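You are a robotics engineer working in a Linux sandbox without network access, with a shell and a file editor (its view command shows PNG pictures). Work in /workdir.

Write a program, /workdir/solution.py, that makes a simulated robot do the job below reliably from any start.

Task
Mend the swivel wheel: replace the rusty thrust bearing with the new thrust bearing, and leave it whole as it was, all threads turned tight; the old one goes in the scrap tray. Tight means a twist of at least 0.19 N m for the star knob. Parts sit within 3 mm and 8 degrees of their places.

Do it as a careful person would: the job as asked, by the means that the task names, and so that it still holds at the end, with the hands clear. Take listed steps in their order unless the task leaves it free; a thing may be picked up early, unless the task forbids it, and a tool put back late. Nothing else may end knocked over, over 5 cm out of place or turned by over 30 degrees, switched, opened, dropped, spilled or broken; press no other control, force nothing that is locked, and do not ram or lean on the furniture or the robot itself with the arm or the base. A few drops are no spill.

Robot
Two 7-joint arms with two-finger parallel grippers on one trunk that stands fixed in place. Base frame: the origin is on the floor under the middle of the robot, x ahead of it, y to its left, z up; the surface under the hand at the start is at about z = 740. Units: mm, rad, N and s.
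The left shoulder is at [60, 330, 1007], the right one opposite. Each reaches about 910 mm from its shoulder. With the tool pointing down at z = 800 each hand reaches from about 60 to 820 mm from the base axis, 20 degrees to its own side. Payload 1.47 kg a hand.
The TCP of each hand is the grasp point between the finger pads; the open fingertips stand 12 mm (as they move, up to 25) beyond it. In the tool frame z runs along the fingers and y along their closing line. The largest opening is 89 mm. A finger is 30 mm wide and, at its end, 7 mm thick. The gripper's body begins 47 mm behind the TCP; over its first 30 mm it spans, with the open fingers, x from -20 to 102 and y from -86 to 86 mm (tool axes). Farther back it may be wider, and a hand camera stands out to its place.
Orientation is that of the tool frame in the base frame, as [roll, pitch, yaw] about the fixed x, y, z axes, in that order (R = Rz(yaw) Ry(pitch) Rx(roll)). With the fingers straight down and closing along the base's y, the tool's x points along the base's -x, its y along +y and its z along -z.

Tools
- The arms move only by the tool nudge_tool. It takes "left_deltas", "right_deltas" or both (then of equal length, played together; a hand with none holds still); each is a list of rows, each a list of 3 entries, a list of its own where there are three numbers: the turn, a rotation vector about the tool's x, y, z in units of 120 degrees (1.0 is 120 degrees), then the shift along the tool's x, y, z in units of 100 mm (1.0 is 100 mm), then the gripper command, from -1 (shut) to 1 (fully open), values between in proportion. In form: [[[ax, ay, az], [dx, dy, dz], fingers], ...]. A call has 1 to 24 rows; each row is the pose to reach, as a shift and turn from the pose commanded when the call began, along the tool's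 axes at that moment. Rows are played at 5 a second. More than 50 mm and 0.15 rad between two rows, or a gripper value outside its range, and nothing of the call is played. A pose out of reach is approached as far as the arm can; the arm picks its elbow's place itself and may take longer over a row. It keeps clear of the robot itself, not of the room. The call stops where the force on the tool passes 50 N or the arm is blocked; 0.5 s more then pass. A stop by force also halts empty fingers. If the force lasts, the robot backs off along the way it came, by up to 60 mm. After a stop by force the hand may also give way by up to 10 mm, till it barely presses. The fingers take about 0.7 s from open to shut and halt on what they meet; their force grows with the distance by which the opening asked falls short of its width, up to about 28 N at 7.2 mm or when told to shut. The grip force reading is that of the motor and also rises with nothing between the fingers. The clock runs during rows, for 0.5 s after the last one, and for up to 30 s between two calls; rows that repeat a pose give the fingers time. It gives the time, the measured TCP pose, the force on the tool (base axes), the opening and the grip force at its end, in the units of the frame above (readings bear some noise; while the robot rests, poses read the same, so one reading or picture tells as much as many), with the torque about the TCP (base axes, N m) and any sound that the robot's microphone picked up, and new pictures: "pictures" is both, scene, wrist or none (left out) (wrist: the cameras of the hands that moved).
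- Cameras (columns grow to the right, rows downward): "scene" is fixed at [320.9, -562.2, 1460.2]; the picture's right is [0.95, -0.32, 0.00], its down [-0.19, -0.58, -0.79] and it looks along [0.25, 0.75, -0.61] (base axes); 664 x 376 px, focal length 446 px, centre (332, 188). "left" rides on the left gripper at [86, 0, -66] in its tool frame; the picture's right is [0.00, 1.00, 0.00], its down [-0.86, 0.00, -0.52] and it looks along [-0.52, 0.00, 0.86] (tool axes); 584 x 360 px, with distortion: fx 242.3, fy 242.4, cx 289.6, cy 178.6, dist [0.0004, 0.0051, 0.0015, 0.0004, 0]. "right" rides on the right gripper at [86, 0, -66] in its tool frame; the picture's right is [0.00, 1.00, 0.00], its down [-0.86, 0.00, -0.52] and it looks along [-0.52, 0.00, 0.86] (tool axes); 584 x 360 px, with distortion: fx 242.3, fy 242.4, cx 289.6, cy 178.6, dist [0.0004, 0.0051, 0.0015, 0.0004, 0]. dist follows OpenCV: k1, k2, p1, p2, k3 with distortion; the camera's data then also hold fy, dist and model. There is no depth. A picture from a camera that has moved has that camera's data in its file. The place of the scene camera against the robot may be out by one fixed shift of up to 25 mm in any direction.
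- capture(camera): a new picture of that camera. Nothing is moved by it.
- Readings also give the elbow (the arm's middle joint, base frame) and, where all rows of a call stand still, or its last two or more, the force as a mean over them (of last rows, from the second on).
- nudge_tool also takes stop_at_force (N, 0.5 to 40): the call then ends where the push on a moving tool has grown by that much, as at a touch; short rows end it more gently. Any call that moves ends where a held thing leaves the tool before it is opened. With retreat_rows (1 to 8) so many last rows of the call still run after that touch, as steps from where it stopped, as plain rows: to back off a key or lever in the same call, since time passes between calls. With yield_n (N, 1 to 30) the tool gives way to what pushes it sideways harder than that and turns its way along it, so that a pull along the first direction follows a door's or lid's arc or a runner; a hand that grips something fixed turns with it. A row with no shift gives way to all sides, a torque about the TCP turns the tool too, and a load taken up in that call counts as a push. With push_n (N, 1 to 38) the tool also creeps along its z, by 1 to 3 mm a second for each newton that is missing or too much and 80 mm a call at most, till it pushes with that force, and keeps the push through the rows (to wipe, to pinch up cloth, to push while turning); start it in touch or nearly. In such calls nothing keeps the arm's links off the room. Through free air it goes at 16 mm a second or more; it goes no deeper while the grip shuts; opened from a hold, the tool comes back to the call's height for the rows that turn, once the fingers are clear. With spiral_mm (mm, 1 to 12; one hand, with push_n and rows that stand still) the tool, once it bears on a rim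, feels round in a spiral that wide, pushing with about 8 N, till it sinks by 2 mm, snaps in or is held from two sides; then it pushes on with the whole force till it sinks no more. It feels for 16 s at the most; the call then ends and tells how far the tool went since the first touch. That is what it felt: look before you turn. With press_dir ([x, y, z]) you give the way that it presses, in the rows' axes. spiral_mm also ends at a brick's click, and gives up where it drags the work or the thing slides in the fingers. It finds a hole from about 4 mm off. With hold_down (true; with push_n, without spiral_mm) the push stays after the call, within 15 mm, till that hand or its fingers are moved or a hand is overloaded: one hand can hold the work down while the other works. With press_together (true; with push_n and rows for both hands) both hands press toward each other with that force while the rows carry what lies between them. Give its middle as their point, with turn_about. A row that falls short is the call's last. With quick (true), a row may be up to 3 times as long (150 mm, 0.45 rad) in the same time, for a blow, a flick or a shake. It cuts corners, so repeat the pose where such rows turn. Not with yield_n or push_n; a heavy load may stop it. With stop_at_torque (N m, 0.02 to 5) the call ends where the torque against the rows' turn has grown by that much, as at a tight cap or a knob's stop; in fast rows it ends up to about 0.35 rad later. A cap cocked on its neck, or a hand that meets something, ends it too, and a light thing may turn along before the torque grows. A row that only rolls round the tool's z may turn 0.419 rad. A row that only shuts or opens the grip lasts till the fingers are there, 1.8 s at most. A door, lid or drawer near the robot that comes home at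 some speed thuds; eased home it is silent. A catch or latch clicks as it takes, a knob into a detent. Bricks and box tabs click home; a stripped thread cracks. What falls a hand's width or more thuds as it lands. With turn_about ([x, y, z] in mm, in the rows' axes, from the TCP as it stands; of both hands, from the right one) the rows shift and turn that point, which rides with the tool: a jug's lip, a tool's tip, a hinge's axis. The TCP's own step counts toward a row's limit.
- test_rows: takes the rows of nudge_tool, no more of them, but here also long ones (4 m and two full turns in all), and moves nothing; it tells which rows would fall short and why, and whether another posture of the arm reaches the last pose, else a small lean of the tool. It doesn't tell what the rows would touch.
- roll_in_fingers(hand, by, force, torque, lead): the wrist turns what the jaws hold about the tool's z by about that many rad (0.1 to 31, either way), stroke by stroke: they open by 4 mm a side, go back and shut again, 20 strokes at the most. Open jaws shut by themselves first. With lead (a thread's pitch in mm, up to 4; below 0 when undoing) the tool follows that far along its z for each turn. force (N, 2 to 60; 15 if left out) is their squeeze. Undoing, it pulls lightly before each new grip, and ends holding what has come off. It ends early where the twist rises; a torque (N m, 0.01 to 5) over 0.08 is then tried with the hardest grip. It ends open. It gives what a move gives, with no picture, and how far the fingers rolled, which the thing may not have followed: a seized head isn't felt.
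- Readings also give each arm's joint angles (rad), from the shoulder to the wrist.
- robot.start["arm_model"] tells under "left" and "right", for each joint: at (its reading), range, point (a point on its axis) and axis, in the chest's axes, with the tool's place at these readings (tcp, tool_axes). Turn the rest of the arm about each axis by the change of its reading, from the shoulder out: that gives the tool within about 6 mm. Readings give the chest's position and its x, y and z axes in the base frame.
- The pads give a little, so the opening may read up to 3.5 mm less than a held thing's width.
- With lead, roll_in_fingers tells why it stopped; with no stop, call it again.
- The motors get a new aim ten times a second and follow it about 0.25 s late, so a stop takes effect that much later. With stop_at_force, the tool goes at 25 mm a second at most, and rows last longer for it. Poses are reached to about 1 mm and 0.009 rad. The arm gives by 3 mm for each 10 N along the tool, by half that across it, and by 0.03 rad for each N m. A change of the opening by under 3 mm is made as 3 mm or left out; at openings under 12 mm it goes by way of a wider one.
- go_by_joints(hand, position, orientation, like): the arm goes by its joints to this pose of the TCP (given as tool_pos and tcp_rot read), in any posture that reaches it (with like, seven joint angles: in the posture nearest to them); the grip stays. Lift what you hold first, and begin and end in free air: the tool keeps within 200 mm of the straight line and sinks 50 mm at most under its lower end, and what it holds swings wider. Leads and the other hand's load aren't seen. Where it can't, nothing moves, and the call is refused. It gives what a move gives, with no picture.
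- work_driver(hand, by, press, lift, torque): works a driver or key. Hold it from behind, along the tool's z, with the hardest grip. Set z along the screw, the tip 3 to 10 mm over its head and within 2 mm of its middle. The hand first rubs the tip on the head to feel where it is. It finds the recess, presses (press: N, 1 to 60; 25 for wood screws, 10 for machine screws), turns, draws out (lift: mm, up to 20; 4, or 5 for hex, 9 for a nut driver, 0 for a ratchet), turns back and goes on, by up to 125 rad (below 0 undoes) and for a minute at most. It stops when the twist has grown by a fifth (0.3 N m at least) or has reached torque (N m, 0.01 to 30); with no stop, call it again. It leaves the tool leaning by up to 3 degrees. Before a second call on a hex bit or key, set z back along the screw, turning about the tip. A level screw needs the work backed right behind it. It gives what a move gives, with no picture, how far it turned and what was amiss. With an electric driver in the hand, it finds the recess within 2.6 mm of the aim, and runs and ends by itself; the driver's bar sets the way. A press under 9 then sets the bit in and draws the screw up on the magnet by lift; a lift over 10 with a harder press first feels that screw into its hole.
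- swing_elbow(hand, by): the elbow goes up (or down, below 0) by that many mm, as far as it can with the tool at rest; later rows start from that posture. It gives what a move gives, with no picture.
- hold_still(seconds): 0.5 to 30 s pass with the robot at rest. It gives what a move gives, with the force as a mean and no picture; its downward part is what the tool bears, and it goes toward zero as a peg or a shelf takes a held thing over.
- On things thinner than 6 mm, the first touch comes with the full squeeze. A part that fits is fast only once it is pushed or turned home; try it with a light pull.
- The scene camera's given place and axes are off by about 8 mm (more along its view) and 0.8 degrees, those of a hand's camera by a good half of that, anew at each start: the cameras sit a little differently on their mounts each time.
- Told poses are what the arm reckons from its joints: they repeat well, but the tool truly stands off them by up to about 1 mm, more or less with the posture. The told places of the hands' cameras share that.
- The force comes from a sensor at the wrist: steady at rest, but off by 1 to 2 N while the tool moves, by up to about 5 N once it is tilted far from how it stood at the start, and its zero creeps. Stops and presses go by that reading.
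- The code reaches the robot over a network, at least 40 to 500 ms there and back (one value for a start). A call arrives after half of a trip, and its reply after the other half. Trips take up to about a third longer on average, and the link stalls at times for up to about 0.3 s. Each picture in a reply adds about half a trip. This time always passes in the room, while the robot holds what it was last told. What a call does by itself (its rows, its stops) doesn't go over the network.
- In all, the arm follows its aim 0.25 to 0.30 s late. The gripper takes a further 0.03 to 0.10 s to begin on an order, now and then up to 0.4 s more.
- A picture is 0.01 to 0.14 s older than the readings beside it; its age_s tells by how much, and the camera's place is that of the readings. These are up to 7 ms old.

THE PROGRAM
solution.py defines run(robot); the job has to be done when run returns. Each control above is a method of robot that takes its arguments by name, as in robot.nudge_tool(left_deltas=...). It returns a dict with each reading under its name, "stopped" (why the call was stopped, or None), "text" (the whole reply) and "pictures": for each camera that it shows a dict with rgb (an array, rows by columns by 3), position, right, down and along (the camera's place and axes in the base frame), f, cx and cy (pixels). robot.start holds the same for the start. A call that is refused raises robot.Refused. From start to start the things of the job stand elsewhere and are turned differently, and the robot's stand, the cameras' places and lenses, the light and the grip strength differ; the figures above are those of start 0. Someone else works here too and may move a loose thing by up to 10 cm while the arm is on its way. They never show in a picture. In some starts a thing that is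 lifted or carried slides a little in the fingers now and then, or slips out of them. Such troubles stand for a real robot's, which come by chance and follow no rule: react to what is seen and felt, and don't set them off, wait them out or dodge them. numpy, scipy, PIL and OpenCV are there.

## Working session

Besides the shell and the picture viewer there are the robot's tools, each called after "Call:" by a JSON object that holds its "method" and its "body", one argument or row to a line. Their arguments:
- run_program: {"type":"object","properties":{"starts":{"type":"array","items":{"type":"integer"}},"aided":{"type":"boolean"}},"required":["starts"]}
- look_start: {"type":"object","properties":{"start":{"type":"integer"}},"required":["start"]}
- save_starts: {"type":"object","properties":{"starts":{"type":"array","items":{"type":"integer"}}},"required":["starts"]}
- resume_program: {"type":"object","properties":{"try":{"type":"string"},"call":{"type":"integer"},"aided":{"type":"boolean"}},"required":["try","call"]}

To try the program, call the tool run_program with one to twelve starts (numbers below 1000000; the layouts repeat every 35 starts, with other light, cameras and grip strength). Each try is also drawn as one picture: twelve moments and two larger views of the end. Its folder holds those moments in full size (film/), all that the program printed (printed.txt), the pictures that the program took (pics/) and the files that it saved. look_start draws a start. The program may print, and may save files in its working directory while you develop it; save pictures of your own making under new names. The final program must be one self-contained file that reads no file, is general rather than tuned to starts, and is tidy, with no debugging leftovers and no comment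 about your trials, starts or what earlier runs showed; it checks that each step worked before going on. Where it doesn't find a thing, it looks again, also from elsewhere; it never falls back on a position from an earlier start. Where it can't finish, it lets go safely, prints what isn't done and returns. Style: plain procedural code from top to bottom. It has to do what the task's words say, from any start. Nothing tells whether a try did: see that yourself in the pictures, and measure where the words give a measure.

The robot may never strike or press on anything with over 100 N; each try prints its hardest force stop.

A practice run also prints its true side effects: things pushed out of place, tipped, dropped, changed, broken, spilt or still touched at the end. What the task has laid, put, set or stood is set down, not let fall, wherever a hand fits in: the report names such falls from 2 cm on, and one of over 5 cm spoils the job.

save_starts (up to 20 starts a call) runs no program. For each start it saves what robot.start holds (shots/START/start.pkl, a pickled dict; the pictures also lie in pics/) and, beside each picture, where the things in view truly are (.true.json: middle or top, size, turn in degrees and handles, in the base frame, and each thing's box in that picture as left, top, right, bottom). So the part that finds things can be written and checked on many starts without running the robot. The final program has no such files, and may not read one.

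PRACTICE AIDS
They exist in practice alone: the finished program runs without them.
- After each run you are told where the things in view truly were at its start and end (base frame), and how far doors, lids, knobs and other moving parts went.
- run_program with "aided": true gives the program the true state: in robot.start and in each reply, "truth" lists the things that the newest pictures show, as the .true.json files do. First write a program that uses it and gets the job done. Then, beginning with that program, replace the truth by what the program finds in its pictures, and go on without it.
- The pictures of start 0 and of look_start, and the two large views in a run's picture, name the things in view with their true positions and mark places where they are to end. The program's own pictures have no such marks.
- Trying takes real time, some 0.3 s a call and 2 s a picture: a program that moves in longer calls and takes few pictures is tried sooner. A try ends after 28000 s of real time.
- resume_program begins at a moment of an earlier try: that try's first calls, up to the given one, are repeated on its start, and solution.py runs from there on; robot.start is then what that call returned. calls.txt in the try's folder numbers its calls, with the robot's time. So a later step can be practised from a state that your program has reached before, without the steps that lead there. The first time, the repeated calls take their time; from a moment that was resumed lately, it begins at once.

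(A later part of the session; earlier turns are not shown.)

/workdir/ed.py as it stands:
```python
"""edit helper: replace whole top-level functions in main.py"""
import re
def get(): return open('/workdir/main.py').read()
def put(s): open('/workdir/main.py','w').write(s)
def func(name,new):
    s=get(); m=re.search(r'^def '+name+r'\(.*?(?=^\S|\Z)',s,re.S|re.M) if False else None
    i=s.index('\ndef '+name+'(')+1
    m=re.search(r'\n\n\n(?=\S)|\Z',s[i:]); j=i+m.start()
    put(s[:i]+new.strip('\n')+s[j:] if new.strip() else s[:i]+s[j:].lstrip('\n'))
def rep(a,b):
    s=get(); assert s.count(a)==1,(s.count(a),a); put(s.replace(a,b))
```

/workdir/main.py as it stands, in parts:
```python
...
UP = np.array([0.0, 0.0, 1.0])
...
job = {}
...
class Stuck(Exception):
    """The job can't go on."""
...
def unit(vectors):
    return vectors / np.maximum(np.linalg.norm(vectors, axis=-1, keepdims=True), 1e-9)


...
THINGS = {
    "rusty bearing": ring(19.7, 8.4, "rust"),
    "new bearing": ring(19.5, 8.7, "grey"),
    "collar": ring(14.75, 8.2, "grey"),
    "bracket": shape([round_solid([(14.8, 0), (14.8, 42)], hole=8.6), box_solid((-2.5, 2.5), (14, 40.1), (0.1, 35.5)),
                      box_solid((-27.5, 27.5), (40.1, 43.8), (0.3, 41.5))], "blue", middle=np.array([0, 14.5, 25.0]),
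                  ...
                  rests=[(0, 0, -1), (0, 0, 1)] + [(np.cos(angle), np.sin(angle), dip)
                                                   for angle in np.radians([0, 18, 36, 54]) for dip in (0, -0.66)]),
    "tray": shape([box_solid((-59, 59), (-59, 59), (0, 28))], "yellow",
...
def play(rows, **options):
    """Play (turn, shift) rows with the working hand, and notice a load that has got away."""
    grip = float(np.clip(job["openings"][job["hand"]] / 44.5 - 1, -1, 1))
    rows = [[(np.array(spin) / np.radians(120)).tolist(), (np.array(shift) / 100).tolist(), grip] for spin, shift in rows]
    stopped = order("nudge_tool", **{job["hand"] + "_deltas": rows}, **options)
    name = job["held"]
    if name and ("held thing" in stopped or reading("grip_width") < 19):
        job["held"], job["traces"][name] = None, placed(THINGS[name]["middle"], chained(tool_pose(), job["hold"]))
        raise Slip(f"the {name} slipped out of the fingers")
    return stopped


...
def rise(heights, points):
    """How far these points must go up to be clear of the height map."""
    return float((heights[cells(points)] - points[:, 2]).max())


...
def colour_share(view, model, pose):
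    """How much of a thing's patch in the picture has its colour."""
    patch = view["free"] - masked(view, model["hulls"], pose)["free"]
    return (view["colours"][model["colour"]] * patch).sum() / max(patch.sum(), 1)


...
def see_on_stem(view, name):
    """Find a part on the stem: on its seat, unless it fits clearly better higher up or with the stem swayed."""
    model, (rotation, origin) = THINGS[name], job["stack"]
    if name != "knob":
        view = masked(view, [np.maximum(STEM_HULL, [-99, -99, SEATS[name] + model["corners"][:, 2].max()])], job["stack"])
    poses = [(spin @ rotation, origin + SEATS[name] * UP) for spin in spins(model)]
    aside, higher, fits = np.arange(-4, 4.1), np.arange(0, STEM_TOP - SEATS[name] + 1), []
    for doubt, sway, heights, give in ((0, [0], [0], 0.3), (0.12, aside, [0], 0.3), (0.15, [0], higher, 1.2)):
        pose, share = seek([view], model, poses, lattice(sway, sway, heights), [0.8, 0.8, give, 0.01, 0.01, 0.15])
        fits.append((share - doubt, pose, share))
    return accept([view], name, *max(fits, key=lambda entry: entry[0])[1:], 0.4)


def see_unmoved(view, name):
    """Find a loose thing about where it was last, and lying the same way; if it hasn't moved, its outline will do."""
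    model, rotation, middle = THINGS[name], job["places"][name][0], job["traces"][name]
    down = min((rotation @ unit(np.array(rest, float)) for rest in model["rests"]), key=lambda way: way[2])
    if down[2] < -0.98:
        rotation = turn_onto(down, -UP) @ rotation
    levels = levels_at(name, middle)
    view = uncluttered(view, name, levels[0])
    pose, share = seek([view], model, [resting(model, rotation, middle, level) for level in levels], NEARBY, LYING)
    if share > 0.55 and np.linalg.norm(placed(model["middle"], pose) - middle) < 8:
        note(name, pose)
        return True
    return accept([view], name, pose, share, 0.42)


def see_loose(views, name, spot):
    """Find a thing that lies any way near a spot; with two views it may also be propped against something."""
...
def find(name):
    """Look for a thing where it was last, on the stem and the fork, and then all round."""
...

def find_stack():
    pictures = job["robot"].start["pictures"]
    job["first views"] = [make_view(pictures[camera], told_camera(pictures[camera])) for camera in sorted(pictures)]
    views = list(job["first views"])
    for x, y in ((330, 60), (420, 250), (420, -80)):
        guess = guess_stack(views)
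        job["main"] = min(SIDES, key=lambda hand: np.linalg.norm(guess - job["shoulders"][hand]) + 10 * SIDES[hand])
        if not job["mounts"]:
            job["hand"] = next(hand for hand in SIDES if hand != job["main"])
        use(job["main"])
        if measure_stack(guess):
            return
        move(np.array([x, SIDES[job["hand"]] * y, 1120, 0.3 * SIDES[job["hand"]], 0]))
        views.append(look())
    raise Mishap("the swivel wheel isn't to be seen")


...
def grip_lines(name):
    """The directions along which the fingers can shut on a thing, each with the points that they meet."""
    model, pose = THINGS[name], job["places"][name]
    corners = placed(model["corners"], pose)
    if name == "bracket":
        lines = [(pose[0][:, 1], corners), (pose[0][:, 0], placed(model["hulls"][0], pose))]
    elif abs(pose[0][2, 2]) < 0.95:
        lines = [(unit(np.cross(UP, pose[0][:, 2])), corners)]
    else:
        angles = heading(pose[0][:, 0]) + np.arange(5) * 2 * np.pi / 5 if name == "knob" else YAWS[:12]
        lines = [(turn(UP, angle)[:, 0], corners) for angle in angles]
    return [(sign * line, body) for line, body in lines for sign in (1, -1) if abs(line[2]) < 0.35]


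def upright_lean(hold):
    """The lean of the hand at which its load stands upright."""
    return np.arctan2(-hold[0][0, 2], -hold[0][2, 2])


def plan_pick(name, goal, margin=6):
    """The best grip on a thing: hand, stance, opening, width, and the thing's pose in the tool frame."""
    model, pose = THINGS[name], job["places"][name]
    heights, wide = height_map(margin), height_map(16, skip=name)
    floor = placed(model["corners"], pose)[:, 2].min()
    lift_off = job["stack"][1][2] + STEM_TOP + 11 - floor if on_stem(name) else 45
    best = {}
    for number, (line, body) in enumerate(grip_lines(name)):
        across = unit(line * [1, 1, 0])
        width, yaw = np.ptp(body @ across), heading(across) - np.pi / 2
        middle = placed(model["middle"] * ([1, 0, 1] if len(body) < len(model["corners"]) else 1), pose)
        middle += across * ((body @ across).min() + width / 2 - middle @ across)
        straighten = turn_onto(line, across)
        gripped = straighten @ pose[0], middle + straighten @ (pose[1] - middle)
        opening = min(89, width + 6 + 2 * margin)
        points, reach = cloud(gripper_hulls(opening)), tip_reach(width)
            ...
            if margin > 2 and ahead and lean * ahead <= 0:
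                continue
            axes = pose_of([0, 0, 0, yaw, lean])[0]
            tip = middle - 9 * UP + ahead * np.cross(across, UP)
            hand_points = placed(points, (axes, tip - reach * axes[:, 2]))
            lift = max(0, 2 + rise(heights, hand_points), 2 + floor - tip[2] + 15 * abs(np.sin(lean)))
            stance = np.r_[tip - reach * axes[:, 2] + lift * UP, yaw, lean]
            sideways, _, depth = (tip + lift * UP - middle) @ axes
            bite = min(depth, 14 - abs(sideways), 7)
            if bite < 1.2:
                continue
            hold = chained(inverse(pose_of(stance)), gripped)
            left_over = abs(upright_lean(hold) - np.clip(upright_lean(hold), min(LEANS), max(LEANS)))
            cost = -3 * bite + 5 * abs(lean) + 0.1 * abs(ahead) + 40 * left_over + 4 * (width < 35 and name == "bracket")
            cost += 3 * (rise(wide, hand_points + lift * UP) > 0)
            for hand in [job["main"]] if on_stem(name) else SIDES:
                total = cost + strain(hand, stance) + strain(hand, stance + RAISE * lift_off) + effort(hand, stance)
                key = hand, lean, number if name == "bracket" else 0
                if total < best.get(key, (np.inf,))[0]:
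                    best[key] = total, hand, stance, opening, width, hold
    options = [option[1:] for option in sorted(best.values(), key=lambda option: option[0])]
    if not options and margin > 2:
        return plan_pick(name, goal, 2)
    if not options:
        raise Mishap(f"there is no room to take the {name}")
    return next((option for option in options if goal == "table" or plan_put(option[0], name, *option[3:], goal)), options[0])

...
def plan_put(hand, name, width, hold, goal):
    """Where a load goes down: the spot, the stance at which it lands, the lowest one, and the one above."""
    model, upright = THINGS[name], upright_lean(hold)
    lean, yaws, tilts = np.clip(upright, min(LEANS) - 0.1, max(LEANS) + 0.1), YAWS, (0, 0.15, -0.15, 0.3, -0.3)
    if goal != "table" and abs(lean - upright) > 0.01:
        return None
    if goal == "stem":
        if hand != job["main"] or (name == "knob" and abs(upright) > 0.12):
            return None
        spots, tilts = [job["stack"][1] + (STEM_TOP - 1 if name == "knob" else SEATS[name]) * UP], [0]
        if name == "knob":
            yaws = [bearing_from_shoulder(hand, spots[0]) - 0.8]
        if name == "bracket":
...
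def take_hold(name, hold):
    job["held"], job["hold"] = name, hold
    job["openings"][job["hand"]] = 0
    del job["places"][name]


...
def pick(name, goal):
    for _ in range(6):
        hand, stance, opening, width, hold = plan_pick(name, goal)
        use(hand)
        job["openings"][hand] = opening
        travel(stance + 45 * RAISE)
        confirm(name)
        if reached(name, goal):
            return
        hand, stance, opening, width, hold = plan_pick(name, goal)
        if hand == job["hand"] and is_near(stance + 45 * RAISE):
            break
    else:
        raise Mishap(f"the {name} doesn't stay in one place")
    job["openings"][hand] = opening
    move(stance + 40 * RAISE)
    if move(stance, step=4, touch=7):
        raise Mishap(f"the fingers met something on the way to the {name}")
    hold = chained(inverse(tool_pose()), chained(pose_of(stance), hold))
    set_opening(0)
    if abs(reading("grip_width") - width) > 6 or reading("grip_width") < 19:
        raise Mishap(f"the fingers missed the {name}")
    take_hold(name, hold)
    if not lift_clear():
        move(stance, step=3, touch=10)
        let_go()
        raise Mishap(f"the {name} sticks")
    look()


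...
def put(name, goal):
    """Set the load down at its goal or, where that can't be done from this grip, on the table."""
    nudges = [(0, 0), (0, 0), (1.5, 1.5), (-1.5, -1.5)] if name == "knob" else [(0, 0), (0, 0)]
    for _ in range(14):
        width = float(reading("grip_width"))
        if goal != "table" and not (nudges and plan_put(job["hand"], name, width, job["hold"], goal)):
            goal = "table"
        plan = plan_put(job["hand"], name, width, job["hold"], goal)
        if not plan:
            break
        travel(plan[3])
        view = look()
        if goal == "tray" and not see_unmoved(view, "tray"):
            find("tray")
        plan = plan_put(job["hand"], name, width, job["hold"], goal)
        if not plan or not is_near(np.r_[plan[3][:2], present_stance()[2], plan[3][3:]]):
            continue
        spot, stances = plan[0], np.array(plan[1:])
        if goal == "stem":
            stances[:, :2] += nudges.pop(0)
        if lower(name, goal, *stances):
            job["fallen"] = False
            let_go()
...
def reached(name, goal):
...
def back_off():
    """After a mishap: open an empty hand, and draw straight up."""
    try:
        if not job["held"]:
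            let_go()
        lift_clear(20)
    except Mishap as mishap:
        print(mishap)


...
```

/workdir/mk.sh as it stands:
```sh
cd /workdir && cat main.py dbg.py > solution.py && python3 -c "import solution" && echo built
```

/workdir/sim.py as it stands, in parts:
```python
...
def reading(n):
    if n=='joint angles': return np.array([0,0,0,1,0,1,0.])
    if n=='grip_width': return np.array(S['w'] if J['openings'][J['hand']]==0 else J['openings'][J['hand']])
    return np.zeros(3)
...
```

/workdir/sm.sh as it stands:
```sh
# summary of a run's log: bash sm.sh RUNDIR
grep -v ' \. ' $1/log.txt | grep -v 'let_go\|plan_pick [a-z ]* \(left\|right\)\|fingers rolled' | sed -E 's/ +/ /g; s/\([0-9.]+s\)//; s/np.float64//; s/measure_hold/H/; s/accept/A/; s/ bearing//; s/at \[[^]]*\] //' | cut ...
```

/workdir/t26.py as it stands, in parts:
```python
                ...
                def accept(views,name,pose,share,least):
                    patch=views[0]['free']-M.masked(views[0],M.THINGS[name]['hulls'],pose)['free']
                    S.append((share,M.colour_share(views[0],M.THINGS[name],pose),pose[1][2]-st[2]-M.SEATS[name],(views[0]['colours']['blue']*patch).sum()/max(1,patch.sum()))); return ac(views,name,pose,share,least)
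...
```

View /workdir/runs/020_start143/film.png

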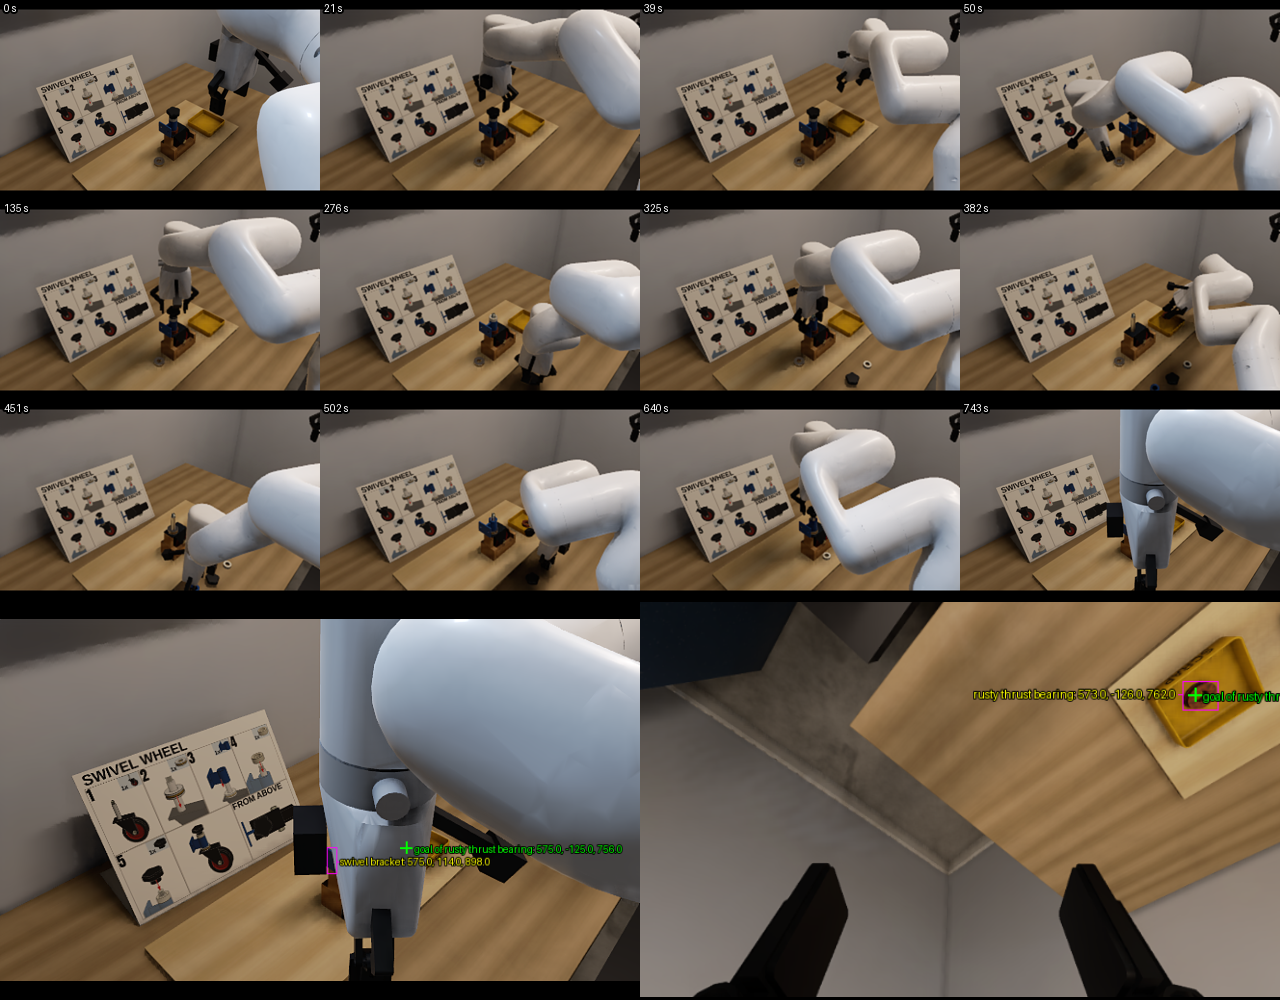

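```bash
cd /workdir && cat > p2.py <<'E'
from ed import *
rep('''        fits.append((share - doubt, pose, share))
    return accept([view], name, *max(fits, key=lambda entry: entry[0])[1:], 0.4)
''','''        fits.append((share - doubt, pose, share))
    _, pose, share = max(fits, key=lambda entry: entry[0])
    if name == "collar":
        # The bare top of the blue tube has the same outline.
        share -= 1.5 * colour_share(view, {**model, "colour": "blue"}, pose)
    return accept([view], name, pose, share, 0.42)
''')
rep('''    return accept([view], name, pose, share, 0.42)


def see_loose''','''    return accept([view], name, pose, share, 0.22 if name == "tray" else 0.42)


def see_loose''')
rep('''            bite = min(depth, 14 - abs(sideways), 7)
            if bite < 1.2:
                continue
''','''            if depth < least_depth or abs(sideways) > 12.8:
                continue
            bite = min(depth, 14 - abs(sideways), 7)
''')
rep('''    best = {}
    for number, (line, body)''','''    # Where room is short, a thing that stands level may be taken by its upper part.
    least_depth = -2.5 if margin <= 2 and abs(pose[0][2, 2]) > 0.95 else 1.2
    best = {}
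    for number, (line, body)''')
rep('''    nudges = [(0, 0), (0, 0), (1.5, 1.5), (-1.5, -1.5)] if name == "knob" else [(0, 0), (0, 0)]
''','''    nudges = [(0, 0), (0, 0), (1.5, 1.5), (-1.5, -1.5)] if name == "knob" else [(0, 0), (0, 0)]
    tray_found = False
''')
rep('''        if goal == "tray" and not see_unmoved(view, "tray"):
            find("tray")
''','''        if goal == "tray" and not see_unmoved(view, "tray") and not tray_found:
            find("tray")
            tray_found = True
''')
rep('''            if not job["held"]:
                if unsure or name not in job["places"]:
                    find(name)
                if reached(name, goal):
''','''            for thing in reversed(THINGS):
                if thing != job["held"] and (thing not in job["places"] or unsure and thing == name):
                    find(thing)
            if not job["held"]:
                if reached(name, goal):
''')
rep('''        find_stack()
        find("tray")
        find("new bearing")
''','''        find_stack()
''')
E
python3 p2.py && bash mk.sh && python3 t26.py | tail -12; cat sim2.py
```

```text
built
rusty bearing True 35 ok 1.0 share [0.63, 0.64, 0.75, 0.87, 0.89] col [0.63, 0.65, 0.71, 0.78, 0.83] blue [0.0, 0.0, 0.0, 0.0, 0.0] share-low [0.63, 0.64, 0.75, 0.87, 0.89]
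rusty bearing False 3 ok 0.0 share [0.16, 0.16, 0.17, 0.21, 0.21] col [0.0, 0.0, 0.0, 0.0, 0.0] blue [0.0, 0.0, 0.0, 0.0, 0.0] share-low [0.16, 0.16, 0.17, 0.21, 0.21]
new bearing True 33 ok 1.0 share [0.53, 0.56, 0.7, 0.82, 0.83] col [0.47, 0.59, 0.74, 0.86, 0.88] blue [0.0, 0.0, 0.0, 0.0, 0.0] share-low [0.53, 0.56, 0.7, 0.82, 0.83]
new bearing False 12 ok 0.0 share [0.12, 0.13, 0.18, 0.34, 0.35] col [0.0, 0.01, 0.04, 0.28, 0.55] blue [0.0, 0.0, 0.0, 0.01, 0.02] share-low [0.12, 0.13, 0.18, 0.34, 0.35]
bracket True 71 ok 0.99 share [0.37, 0.74, 0.86, 0.91, 0.93] col [0.24, 0.37, 0.53, 0.63, 0.68] blue [0.24, 0.37, 0.53, 0.63, 0.68] share-low [0.37, 0.74, 0.86, 0.91, 0.93]
collar True 76 ok 1.0 share [0.59, 0.62, 0.73, 0.83, 0.85] col [0.35, 0.52, 0.69, 0.82, 0.87] blue [0.0, 0.0, 0.01, 0.04, 0.05] share-low [0.12, 0.18, 0.31, 0.44, 0.5]
collar False 81 ok 0.0 share [-0.61, -0.51, -0.23, -0.01, 0.32] col [0.08, 0.1, 0.19, 0.33, 0.62] blue [0.13, 0.33, 0.45, 0.59, 0.62] share-low [-1.12, -1.02, -0.73, -0.5, -0.15]
knob True 64 ok 1.0 share [0.65, 0.7, 0.81, 0.92, 0.94] col [0.79, 0.8, 0.83, 0.86, 0.88] blue [0.0, 0.0, 0.01, 0.02, 0.03] share-low [0.65, 0.7, 0.81, 0.92, 0.94]
knob False 10 ok 0.0 share [0.0, 0.0, 0.02, 0.17, 0.17] col [0.01, 0.01, 0.04, 0.15, 0.17] blue [0.0, 0.0, 0.02, 0.19, 0.25] share-low [0.0, 0.0, 0.02, 0.17, 0.17]
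('019_start45', 113, 'bracket', True, False, 0.37, 0.45, 41.91, 0.45, 0)
"""random drop poses: can the planner finish?"""
from sim import *
rng=np.random.default_rng(int(sys.argv[1])); bad=0; N=int(sys.argv[2])
for k in range(N):
    X,Y=setup(int(rng.integers(35))); o=J['stack'][1]
    name=rng.choice(['knob','collar','bracket','rusty bearing','new bearing']); m=M.THINGS[name]
    park={'knob':(-185,0),'collar':(-185,-100),'bracket':(-185,100)}
    for n,p in park.items(): M.note(n,(np.eye(3),o+[*p,M.TABLE]))
    M.note('rusty bearing',(np.eye(3),np.array([X,Y-225,756.])))
    if name!='new bearing' and name!='rusty bearing': M.note('new bearing',(np.eye(3),o.copy()))
    del J['places'][name]; H=M.height_map(0)
    while True:
        spot=o+[rng.normal(-70,90),rng.normal(-110 if name[0]=='r' else 0,90),0]
        if k%12==0 and name in('rusty bearing','collar'): spot=o+[0,-40,0]
        down=m['rests'][0 if rng.random()<.5 else rng.integers(len(m['rests']))]
        R=M.turn(M.UP,rng.random()*6.3)@M.turn_onto(np.array(down,float),-M.UP)
        ok=False
        for lv in M.levels_at(name,spot):
            pose=M.resting(m,R,spot,lv); P=M.placed(m['corners'],pose)
            if abs(H[M.cells(P)].max()-lv)<1 and abs(H[M.cells(spot[None])][0]-lv)<1 and spot[0]>320: ok=True; break
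        if ok: break
    M.note(name,pose); goal='tray' if name[0]=='r' else 'stem'
    try: M.transfer(name,goal); r=''
    except (M.Mishap,M.Stuck) as e: r='FAIL'; bad+=1
    if r or len(LOG)>6: print(r,X,Y,name,np.round(spot-o)[:2],np.round(down,1),len(LOG),*[l[:44] for l in LOG[:3]],flush=True)
print('bad',bad,'of',N)
```

```bash
cd /workdir; cat sim.py | head -70; (timeout 550 python3 sim2.py 1 90 > s1.txt &  timeout 550 python3 sim2.py 2 90 > s2.txt; wait); grep -h "FAIL\|bad" s1.txt s2.txt
```

```text
"""kinematic stub: planning over all layouts / random drops, no vision"""
import main as M, numpy as np, json, glob, sys
from scipy.spatial.transform import Rotation
np.set_printoptions(precision=1,suppress=True,linewidth=200)
J=M.job; S={}; LOG=[]
def st(s): return f"[{s[0]:.0f} {s[1]:.0f} {s[2]:.0f} y{np.degrees(s[3])%360:.0f} l{s[4]:.2f}]"
M.present_stance=lambda: S[J['hand']].copy()
M.tool_pose=lambda: M.pose_of(S[J['hand']])
def reading(n):
    if n=='joint angles': return np.array([0,0,0,1,0,1,0.])
    if n=='grip_width': return np.array(S['w'] if J['openings'][J['hand']]==0 else J['openings'][J['hand']])
    return np.zeros(3)
M.reading=reading
def move(target,step=30,touch=None,aim=None):
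    target=M.unwound(target); h=J['hand']
    for s in np.linspace(S[h],target,12):
        sp,b=M.arm_posture(h,s); S['minb']=min(S['minb'],b); S['minsp']=min(S['minsp'],sp)
        if sp>652:
            J['missed stances'].append((h,target if aim is None else aim)); LOG.append('OOR'+st(s)); raise M.OutOfReach('far')
        S[h]=s
    S['n']+=1
    return False
M.move=move
M.play=lambda *a,**k:''
M.look=lambda **k:None
M.confirm=lambda n:None
M.see_unmoved=lambda v,n:True
M.find=lambda n:None
M.raise_elbow=lambda s:S.__setitem__(J['hand'],s)
M.print=lambda *a:LOG.append('!'+str(a[0])[14:40])
pp=M.plan_pick
def plan_pick(n,g,*m):
    r=pp(n,g,*m); S['w']=r[3]; return r
M.plan_pick=plan_pick
th=M.take_hold
def take_hold(n,h): LOG.append(f"{n[:3]}:{J['hand'][0]}{st(S[J['hand']])}"); th(n,h)
M.take_hold=take_hold
def lower(name,goal,landing,lowest,hover):
    move(landing); LOG.append(f">{goal[:2]}{st(landing)}"); return True
M.lower=lower
lg=M.let_go
def let_go():
    n=J['held']; lg()
    if n and not M.on_stem(n):
        R,o=J['places'][n]; m=M.THINGS[n]
        down=max((M.unit(np.array(d,float)) for d in m['rests']),key=lambda d:-(R@d)[2])
        if m['symmetry']==0: down=-M.UP*np.sign(R[2,2]) if abs(R[2,2])>0.33 else M.unit(-R[2]*[1,1,0])
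        if m['symmetry']==5 and abs(down[2])<0.9: down=M.unit(M.unit(-R[2]*[1,1,0])+M.UP*(-0.66 if down[2]<-0.1 else 0))
        R=M.turn_onto(R@down,-M.UP)@R
        if m['symmetry']==0 and R[2,2]<-0.9: R=np.eye(3)
        mid=J['traces'][n]; M.note(n,M.resting(m,R,mid,M.levels_at(n,mid)[-1]))
M.let_go=let_go
def unscrew():
    M.reach_for_knob(); S['w']=44; M.take_hold('knob',M.chained(M.inverse(M.tool_pose()),J['places']['knob'])); move(M.present_stance()+M.RAISE*30)
M.unscrew=unscrew
def setup(s):
    T={t['name']:t for f in glob.glob(f'shots/{s}/pics/*.true.json') for t in (lambda j: j if isinstance(j,list) else j.get('things',j))(json.load(open(f)))}
    X,Y=T['star knob']['centre'][:2]; o=np.array([X,Y,865.]); I=np.eye(3)
    J.clear(); J.update({'held':None,'fallen':False,'stack':(I,o),'places':{},'traces':{},'mounts':{'left':1,'right':1},'taken spots':[],'missed stances':[],'openings':{'left':89,'right':89},
        'shoulders':{'left':np.array([60,330,1007.]),'right':np.array([60,-330,1007.])}})
    J['hand']=J['main']=min(M.SIDES,key=lambda h:np.linalg.norm(o-J['shoulders'][h])+10*M.SIDES[h])
    for n in ('rusty bearing','bracket','collar','knob'): M.note(n,(I,o+M.SEATS[n]*M.UP))
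    M.note('tray',(I,np.array([X,Y-225,752.]))); M.note('new bearing',(I,np.array(T['new thrust bearing']['centre'])-[0,0,6]))
    for h in M.SIDES: S[h]=M.rest_stance(h)
    S.update(minb=9,minsp=999,n=0); LOG.clear()
    return X,Y
STEPS=[("knob", "table"), ("collar", "table"), ("bracket", "table"), ("rusty bearing", "tray"),("new bearing", "stem"), ("bracket", "stem"), ("collar", "stem"), ("knob", "stem")]
if __name__=='__main__':
    for s in map(int,sys.argv[1:]) if len(sys.argv)>1 else range(35):
        X,Y=setup(s); out=[]
bad 0 of 90
FAIL 625.0 50.0 new bearing [ 85. -26.] [ 0  0 -1] 20 !there is no room to take t !there is no room to take t !there is no room to take t
FAIL 575.0 -50.0 rusty bearing [-18. -24.] [1 0 0] 20 !there is no room to take t !there is no room to take t !there is no room to take t
FAIL 675.0 50.0 collar [-60. -68.] [1 0 0] 20 !there is no room to take t !there is no room to take t !there is no room to take t
FAIL 575.0 150.0 new bearing [-62. -45.] [1 0 0] 20 !there is no room to take t !there is no room to take t !there is no room to take t
FAIL 575.0 100.0 collar [-53. -64.] [1 0 0] 20 !there is no room to take t !there is no room to take t !there is no room to take t
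FAIL 575.0 50.0 rusty bearing [ -69. -174.] [1 0 0] 20 !there is no room to take t !there is no room to take t !there is no room to take t
bad 6 of 90
```

```bash
cd /workdir && grep -h "note knob" runs/01[789]*/log.txt runs/020*/log.txt | grep -o "tilt [0-9]* ERR.*ttilt [0-9]*" | awk '{print $2, $NF}' | awk '$2>8' | sort | uniq -c; echo; grep -h "note \(collar\|new bearing\|rusty bearing\)" runs/01[789]*/log.txt runs/020*/log.txt | grep -o "tilt [0-9]* ERR.*ttilt [0-9]*" | awk '{print $2, $NF}' | awk '$2>8 && $2<172' | sort | uniq -c; bash sm.sh runs/020_start174 150 | awk '$1>=185 && $1<=200 || $1>=300 && $1<345'
```

```text
      6 0 180
      1 0 50
      1 0 90
      1 12 12
     23 180 180
      1 180 90
      3 49 50
      2 50 50
      2 56 180
      7 56 90
      2 57 180
     14 57 50
      1 85 85
      4 90 180
      3 90 50
      9 90 90
      1 94 90
      1 94 93
      1 95 97

      1 9 9
185 507.8 = note rusty tilt 0 ERR [-1. -0. -1.6] ttilt 0 [0.68] 
185 507.8 transfer ('new', 'stem')
185 507.8 pick ('new', 'stem')
191 516.8 = note new tilt 0 ERR [-0. -0.1 1.2] ttilt 0 [0.82] 
194 522.3 !! pick the fingers missed the new
194 522.3 back_off 
196 525.3 find ('new',)
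304 712.2 = A knob False x2 share 0.22 col 0.66 tilt 57 ERR [352.1 332.1 130.1] ttilt 50 
306 719.9 = A knob False x1 share 0.01 col 0.01 tilt 0 ERR [342.3 391.5 188.8] ttilt 50 
310 727.1 = note knob tilt 90 ERR [311.4 123. 20.6] ttilt 50 [0.01, 0.05, 0.05, 0.38] 
310 727.1 = A knob True x1 share 0.38 col 0.98 
312 733.8 = A knob False x2 share 0.18 col 0.74 tilt 90 ERR [304.9 127.9 21.4] ttilt 50 
314 743.8 = note knob tilt 90 ERR [1.6 8.3 6.8] ttilt 50 [0.18, 0.27, 0.44] 
314 743.8 = A knob True x1 share 0.44 col 0.72 
316 749.6 = note knob tilt 50 ERR [-3.2 0. 4.3] ttilt 50 [0.51, 0.83] 
316 749.6 = A knob True x2 share 0.83 col 0.75 
316 749.6 pick ('knob', 'stem')
319 763.4 = note knob tilt 57 ERR [-2.8 -0.2 4.5] ttilt 50 [0.76] 
322 767.8 = note knob tilt 57 ERR [-2. 0.2 4.1] ttilt 50 [0.73] 
323 769.0 TEXT left hand out of reach, approached as far as the arm can: row 1 (row 1: the arm would meet the robot's body; short by 1.0 mm and 0.105 
323 769.0 !! pick the arm doesn't reach that far
323 769.0 back_off 
325 771.2 TEXT left hand out of reach, approached as far as the arm can: row 2 (row 2: the arm would meet the other arm; short by 6.0 mm and 0.0 rad) 
325 771.2 find ('knob',)
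326 772.3 TEXT left hand out of reach, approached as far as the arm can: row 1 (row 1: the arm would meet the other arm; short by 5.0 mm and 0.105 rad
328 776.2 = note knob tilt 57 ERR [-2.6 -0.4 5.3] ttilt 50 [0.79] 
328 776.2 = A knob True x1 share 0.79 col 0.84 
331 785.6 = note knob tilt 57 ERR [-2.9 -0.4 5.5] ttilt 50 [0.68] 
331 785.6 = A knob True x2 share 0.68 col 0.89 
331 785.6 pick ('knob', 'stem')
333 793.0 = note knob tilt 57 ERR [-2.9 0.4 5. ] ttilt 50 [0.43] 
333 793.0 = A knob True x1 share 0.43 col 1.00 
335 795.7 TEXT left hand out of reach, approached as far as the arm can: row 4 (row 4: the arm would meet the other arm; short by 3.0 mm and 0.0 rad) 
336 796.6 TEXT left hand out of reach, approached as far as the arm can: row 1 (row 1: the arm would meet the other arm; short by 4.0 mm and 0.0 rad) 
336 796.6 !! pick the arm doesn't reach that far
336 796.6 back_off 
338 799.4 find ('knob',)
342 804.5 = note knob tilt 57 ERR [-2.2 0.1 5.2] ttilt 50 [0.47] 
342 804.5 = A knob True x1 share 0.47 col 0.87 
344 810.0 = note knob tilt 50 ERR [-3.4 -0.1 4.5] ttilt 50 [0.46, 0.83] 
344 810.0 = A knob True x2 share 0.83 col 0.85 
344 810.0 pick ('knob', 'stem')
```

```bash
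cd /workdir && grep -h "note knob" runs/019*/log.txt runs/020*/log.txt | grep -o "tilt [0-9]* ERR.*ttilt [0-9]*" | awk '{print $2, $NF}' | awk '$2>8' | sort | uniq -c | tr '\n' ';'; cat > p3.py <<'E'
from ed import *
rep('for dip in (0, -0.66)]','for dip in (0, -0.84)]')
rep('''        lines = [(unit(np.cross(UP, pose[0][:, 2])), corners)]
''','''        lines = [(unit(np.cross(UP, pose[0][:, 2])), corners), (pose[0][:, 2], corners)]
''')
func('upright_lean','''def by_ends(hold):
    """Whether the fingers shut along the load's axis, so that no lean of the hand stands it up."""
    return abs(hold[0][1, 2]) > 0.5


def upright_lean(hold):
    """The lean of the hand at which its load stands upright."""
    return 0.0 if by_ends(hold) else np.arctan2(-hold[0][0, 2], -hold[0][2, 2])
''')
rep('''            cost += 3 * (rise(wide, hand_points + lift * UP) > 0)
''','''            cost += 3 * (rise(wide, hand_points + lift * UP) > 0) + 100 * by_ends(hold)
''')
rep('''                key = hand, lean, number if name == "bracket" else 0
''','''                key = hand, lean, number if name == "bracket" else by_ends(hold)
''')
rep('''    if goal != "table" and abs(lean - upright) > 0.01:''','''    if goal != "table" and (abs(lean - upright) > 0.01 or by_ends(hold)):''')
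rep('''    if abs(reading("grip_width") - width) > 6 or reading("grip_width") < 19:''','''    if abs(reading("grip_width") - width) > 6:''')
rep('''reading("grip_width") < 19):''','''reading("grip_width") < job["least width"]):''')
rep('''    job["held"], job["hold"] = name, hold
''','''    job["held"], job["hold"], job["least width"] = name, hold, min(19, reading("grip_width") - 4)
''')
E
python3 p3.py && bash mk.sh && sed -i 's/-0.66 if/-0.84 if/' sim.py && timeout 550 python3 sim2.py 2 90 | cut -c1-220 | grep "FAIL\|bad"
```

```text
      1 0 50;      1 12 12;      8 180 180;      3 49 50;      2 50 50;      2 57 180;     14 57 50;      1 85 85;      3 90 50;      3 90 90;      1 95 97;built
FAIL 625.0 50.0 new bearing [ 85. -26.] [ 0  0 -1] 20 !there is no room to take t !there is no room to take t !there is no room to take t
FAIL 575.0 50.0 rusty bearing [ -69. -174.] [1 0 0] 20 !there is no room to take t !there is no room to take t !there is no room to take t
bad 2 of 90
```

```bash
cd /workdir && cat > edge.py <<'E'


# ======== test of the grip by the ends (practice only)
_transfer, _upright, _lines = transfer, upright_lean, grip_lines


def transfer(name, goal):
    global upright_lean, grip_lines
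    name = "new bearing"
    _transfer(name, "table")
    upright_lean = lambda hold: _upright(hold) + np.pi / 2
    pick(name, "table"); put(name, "table")
    upright_lean = _upright
    grip_lines = lambda n: [l for l in _lines(n) if abs(l[0] @ job["places"][n][0][:, 2]) > 0.9] or _lines(n)
    pick(name, "table"); put(name, "table")
    grip_lines = _lines
    _transfer(name, "table")
    raise Stuck("test over")
E
cat main.py dbg.py edge.py > solution.py
```

```text
(no output)
```

Call:
{"method": "run_program", "body": {
  "starts": [0,2,4],
  "aided": true
}}

```text
start 0: the program crashed; ended at 61 s after 33 calls; force stops 0; side effects: none; picture: runs/021_start0/film.png
truly, at the start (base frame, mm): new thrust bearing middle [594.0, 264.0, 758.0], turned -144.0 degrees; swivel bracket middle [575.0, 115.0, 898.0], turned -90.0 degrees; height collar middle [575.0, 100.0, 925.0], turned -90.0 degrees; star knob middle [575.0, 100.0, 945.0], turned -90.0 degrees; rusty thrust bearing middle [575.0, 100.0, 871.0], turned -90.0 degrees; scrap top [575.0, -125.0, 756.0], turned -90.0 degrees; swivel wheel fork middle [575.0, 68.0, 848.0], turned -90.0 degrees
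truly, at the end (base frame, mm): new thrust bearing middle [594.0, 264.0, 758.0], turned -144.0 degrees; swivel bracket middle [575.0, 115.0, 898.0], turned -90.0 degrees; height collar middle [575.0, 100.0, 925.0], turned -90.0 degrees; star knob middle [575.0, 100.0, 945.0], turned -90.0 degrees; rusty thrust bearing middle [575.0, 100.0, 871.0], turned -90.0 degrees; scrap top [575.0, -125.0, 756.0], turned -90.0 degrees; swivel wheel kit board middle [615.0, 100.0, 800.0], turned -90.0 degrees; swivel wheel fork middle [575.0, 68.0, 848.0], turned -90.0 degrees; swivel wheel leaflet middle [907.0, 179.0, 873.0], turned -92.0 degrees; scrap tray middle [575.0, -125.0, 766.0], turned -90.0 degrees
Traceback (most recent call last):
  File "solution.py", line 1502, in run
    _run(_Proxy(robot))
    ~~~~^^^^^^^^^^^^^^^
  File "solution.py", line 1366, in run
    transfer(*steps[0])
    ~~~~~~~~^^^^^^^^^^^
  File "solution.py", line 1520, in transfer
    pick(name, "table"); put(name, "table")
                         ~~~^^^^^^^^^^^^^^^
  File "solution.py", line 1451, in outer
    r = inner(*a, **k)
  File "solution.py", line 1228, in put
    plan = plan_put(job["hand"], name, width, job["hold"], goal)
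                                              ~~~^^^^^^^^
KeyError: 'hold'

start 2: the program crashed; ended at 73 s after 35 calls; force stops 0; side effects: none; picture: runs/021_start2/film.png
truly, at the start (base frame, mm): new thrust bearing middle [613.0, 139.0, 758.0], turned 131.0 degrees; swivel bracket middle [575.0, 65.0, 898.0], turned -90.0 degrees; height collar middle [575.0, 50.0, 925.0], turned -90.0 degrees; star knob middle [575.0, 50.0, 945.0], turned -90.0 degrees; rusty thrust bearing middle [575.0, 50.0, 871.0], turned -90.0 degrees; scrap top [575.0, -175.0, 756.0], turned -90.0 degrees; swivel wheel fork middle [575.0, 18.0, 848.0], turned -90.0 degrees; scrap tray middle [575.0, -175.0, 766.0], turned -90.0 degrees
truly, at the end (base frame, mm): new thrust bearing middle [613.0, 139.0, 758.0], turned 131.0 degrees; swivel bracket middle [575.0, 65.0, 898.0], turned -90.0 degrees; height collar middle [575.0, 50.0, 925.0], turned -90.0 degrees; star knob middle [575.0, 50.0, 945.0], turned -90.0 degrees; rusty thrust bearing middle [575.0, 50.0, 871.0], turned -90.0 degrees; scrap top [575.0, -175.0, 756.0], turned -90.0 degrees; swivel wheel kit board middle [615.0, 50.0, 800.0], turned -90.0 degrees; swivel wheel fork middle [575.0, 18.0, 848.0], turned -90.0 degrees; swivel wheel leaflet middle [905.0, 84.0, 873.0], turned -85.0 degrees; scrap tray middle [575.0, -175.0, 766.0], turned -90.0 degrees
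Traceback (most recent call last):
  File "solution.py", line 1502, in run
    _run(_Proxy(robot))
    ~~~~^^^^^^^^^^^^^^^
  File "solution.py", line 1366, in run
    transfer(*steps[0])
    ~~~~~~~~^^^^^^^^^^^
  File "solution.py", line 1520, in transfer
    pick(name, "table"); put(name, "table")
                         ~~~^^^^^^^^^^^^^^^
  File "solution.py", line 1451, in outer
    r = inner(*a, **k)
  File "solution.py", line 1228, in put
    plan = plan_put(job["hand"], name, width, job["hold"], goal)
                                              ~~~^^^^^^^^
KeyError: 'hold'

start 4: the program crashed; ended at 74 s after 41 calls; force stops 0; side effects: none; picture: runs/021_start4/film.png
truly, at the start (base frame, mm): new thrust bearing middle [493.0, 186.0, 758.0], turned 124.0 degrees; swivel bracket middle [575.0, 115.0, 898.0], turned -90.0 degrees; height collar middle [575.0, 100.0, 925.0], turned -90.0 degrees; star knob middle [575.0, 100.0, 945.0], turned -90.0 degrees; rusty thrust bearing middle [575.0, 100.0, 871.0], turned -90.0 degrees; scrap top [575.0, -125.0, 756.0], turned -90.0 degrees; swivel wheel fork middle [575.0, 68.0, 848.0], turned -90.0 degrees
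truly, at the end (base frame, mm): new thrust bearing middle [493.0, 186.0, 758.0], turned 124.0 degrees; swivel bracket middle [575.0, 115.0, 898.0], turned -90.0 degrees; height collar middle [575.0, 100.0, 925.0], turned -90.0 degrees; star knob middle [575.0, 100.0, 945.0], turned -90.0 degrees; rusty thrust bearing middle [575.0, 100.0, 871.0], turned -90.0 degrees; scrap top [575.0, -125.0, 756.0], turned -90.0 degrees; swivel wheel fork middle [575.0, 68.0, 848.0], turned -90.0 degrees; swivel wheel kit board middle [615.0, 100.0, 800.0], turned -90.0 degrees; scrap tray middle [575.0, -125.0, 766.0], turned -90.0 degrees; swivel wheel leaflet middle [913.0, 16.0, 873.0], turned -92.0 degrees
Traceback (most recent call last):
  File "solution.py", line 1502, in run
    _run(_Proxy(robot))
    ~~~~^^^^^^^^^^^^^^^
  File "solution.py", line 1366, in run
    transfer(*steps[0])
    ~~~~~~~~^^^^^^^^^^^
  File "solution.py", line 1520, in transfer
    pick(name, "table"); put(name, "table")
                         ~~~^^^^^^^^^^^^^^^
  File "solution.py", line 1451, in outer
    r = inner(*a, **k)
  File "solution.py", line 1228, in put
    plan = plan_put(job["hand"], name, width, job["hold"], goal)
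                                              ~~~^^^^^^^^
KeyError: 'hold'
```

```bash
cd /workdir && cat > edge.py <<'E'


# ======== test of the grip by the ends (practice only)
_transfer, _upright, _lines, _reached = transfer, upright_lean, grip_lines, reached


def transfer(name, goal):
    global upright_lean, grip_lines, reached
    name = "new bearing"
    _transfer(name, "table")
    reached = lambda *a: False
    upright_lean = lambda hold: _upright(hold) + np.pi / 2
    pick(name, "table"); put(name, "table")
    upright_lean = _upright
    grip_lines = lambda n: [l for l in _lines(n) if abs(l[0] @ job["places"][n][0][:, 2]) > 0.9] or _lines(n)
    pick(name, "table"); put(name, "table")
    grip_lines, reached = _lines, _reached
    _transfer(name, "table")
    raise Stuck("test over")
E
cat main.py dbg.py edge.py > solution.py
```

```text
(no output)
```

Call:
{"method": "run_program", "body": {
  "starts": [0,4],
  "aided": true
}}

```text
start 0: the program ran to its end; ended at 154 s after 83 calls; force stops 0; side effects: none; picture: runs/022_start0/film.png
truly, at the start (base frame, mm): new thrust bearing middle [594.0, 264.0, 758.0], turned -144.0 degrees; swivel bracket middle [575.0, 115.0, 898.0], turned -90.0 degrees; height collar middle [575.0, 100.0, 925.0], turned -90.0 degrees; star knob middle [575.0, 100.0, 945.0], turned -90.0 degrees; rusty thrust bearing middle [575.0, 100.0, 871.0], turned -90.0 degrees; scrap top [575.0, -125.0, 756.0], turned -90.0 degrees; swivel wheel fork middle [575.0, 68.0, 848.0], turned -90.0 degrees
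truly, at the end (base frame, mm): new thrust bearing middle [390.0, 99.0, 746.0], turned 165.0 degrees; swivel bracket middle [575.0, 115.0, 898.0], turned -90.0 degrees; height collar middle [575.0, 100.0, 925.0], turned -90.0 degrees; star knob middle [575.0, 100.0, 945.0], turned -90.0 degrees; rusty thrust bearing middle [575.0, 100.0, 871.0], turned -90.0 degrees; scrap top [575.0, -125.0, 756.0], turned -90.0 degrees
Stopped: test over. Not done: knob to the table, collar to the table, bracket to the table, rusty bearing to the tray, new bearing to the stem, bracket to the stem, collar to the stem, knob to the stem, tightening the knob.

start 4: the program ran to its end; ended at 214 s after 113 calls; force stops 0; side effects: none; picture: runs/022_start4/film.png
truly, at the start (base frame, mm): new thrust bearing middle [493.0, 186.0, 758.0], turned 124.0 degrees; swivel bracket middle [575.0, 115.0, 898.0], turned -90.0 degrees; height collar middle [575.0, 100.0, 925.0], turned -90.0 degrees; star knob middle [575.0, 100.0, 945.0], turned -90.0 degrees; rusty thrust bearing middle [575.0, 100.0, 871.0], turned -90.0 degrees; scrap top [575.0, -125.0, 756.0], turned -90.0 degrees; swivel wheel fork middle [575.0, 68.0, 848.0], turned -90.0 degrees
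truly, at the end (base frame, mm): new thrust bearing middle [390.0, 99.0, 746.0], turned 75.0 degrees; swivel bracket middle [575.0, 115.0, 898.0], turned -90.0 degrees; height collar middle [575.0, 100.0, 925.0], turned -90.0 degrees; star knob middle [575.0, 100.0, 945.0], turned -90.0 degrees; rusty thrust bearing middle [575.0, 100.0, 871.0], turned -90.0 degrees; scrap top [575.0, -125.0, 756.0], turned -90.0 degrees
Stopped: test over. Not done: knob to the table, collar to the table, bracket to the table, rusty bearing to the tray, new bearing to the stem, bracket to the stem, collar to the stem, knob to the stem, tightening the knob.
```

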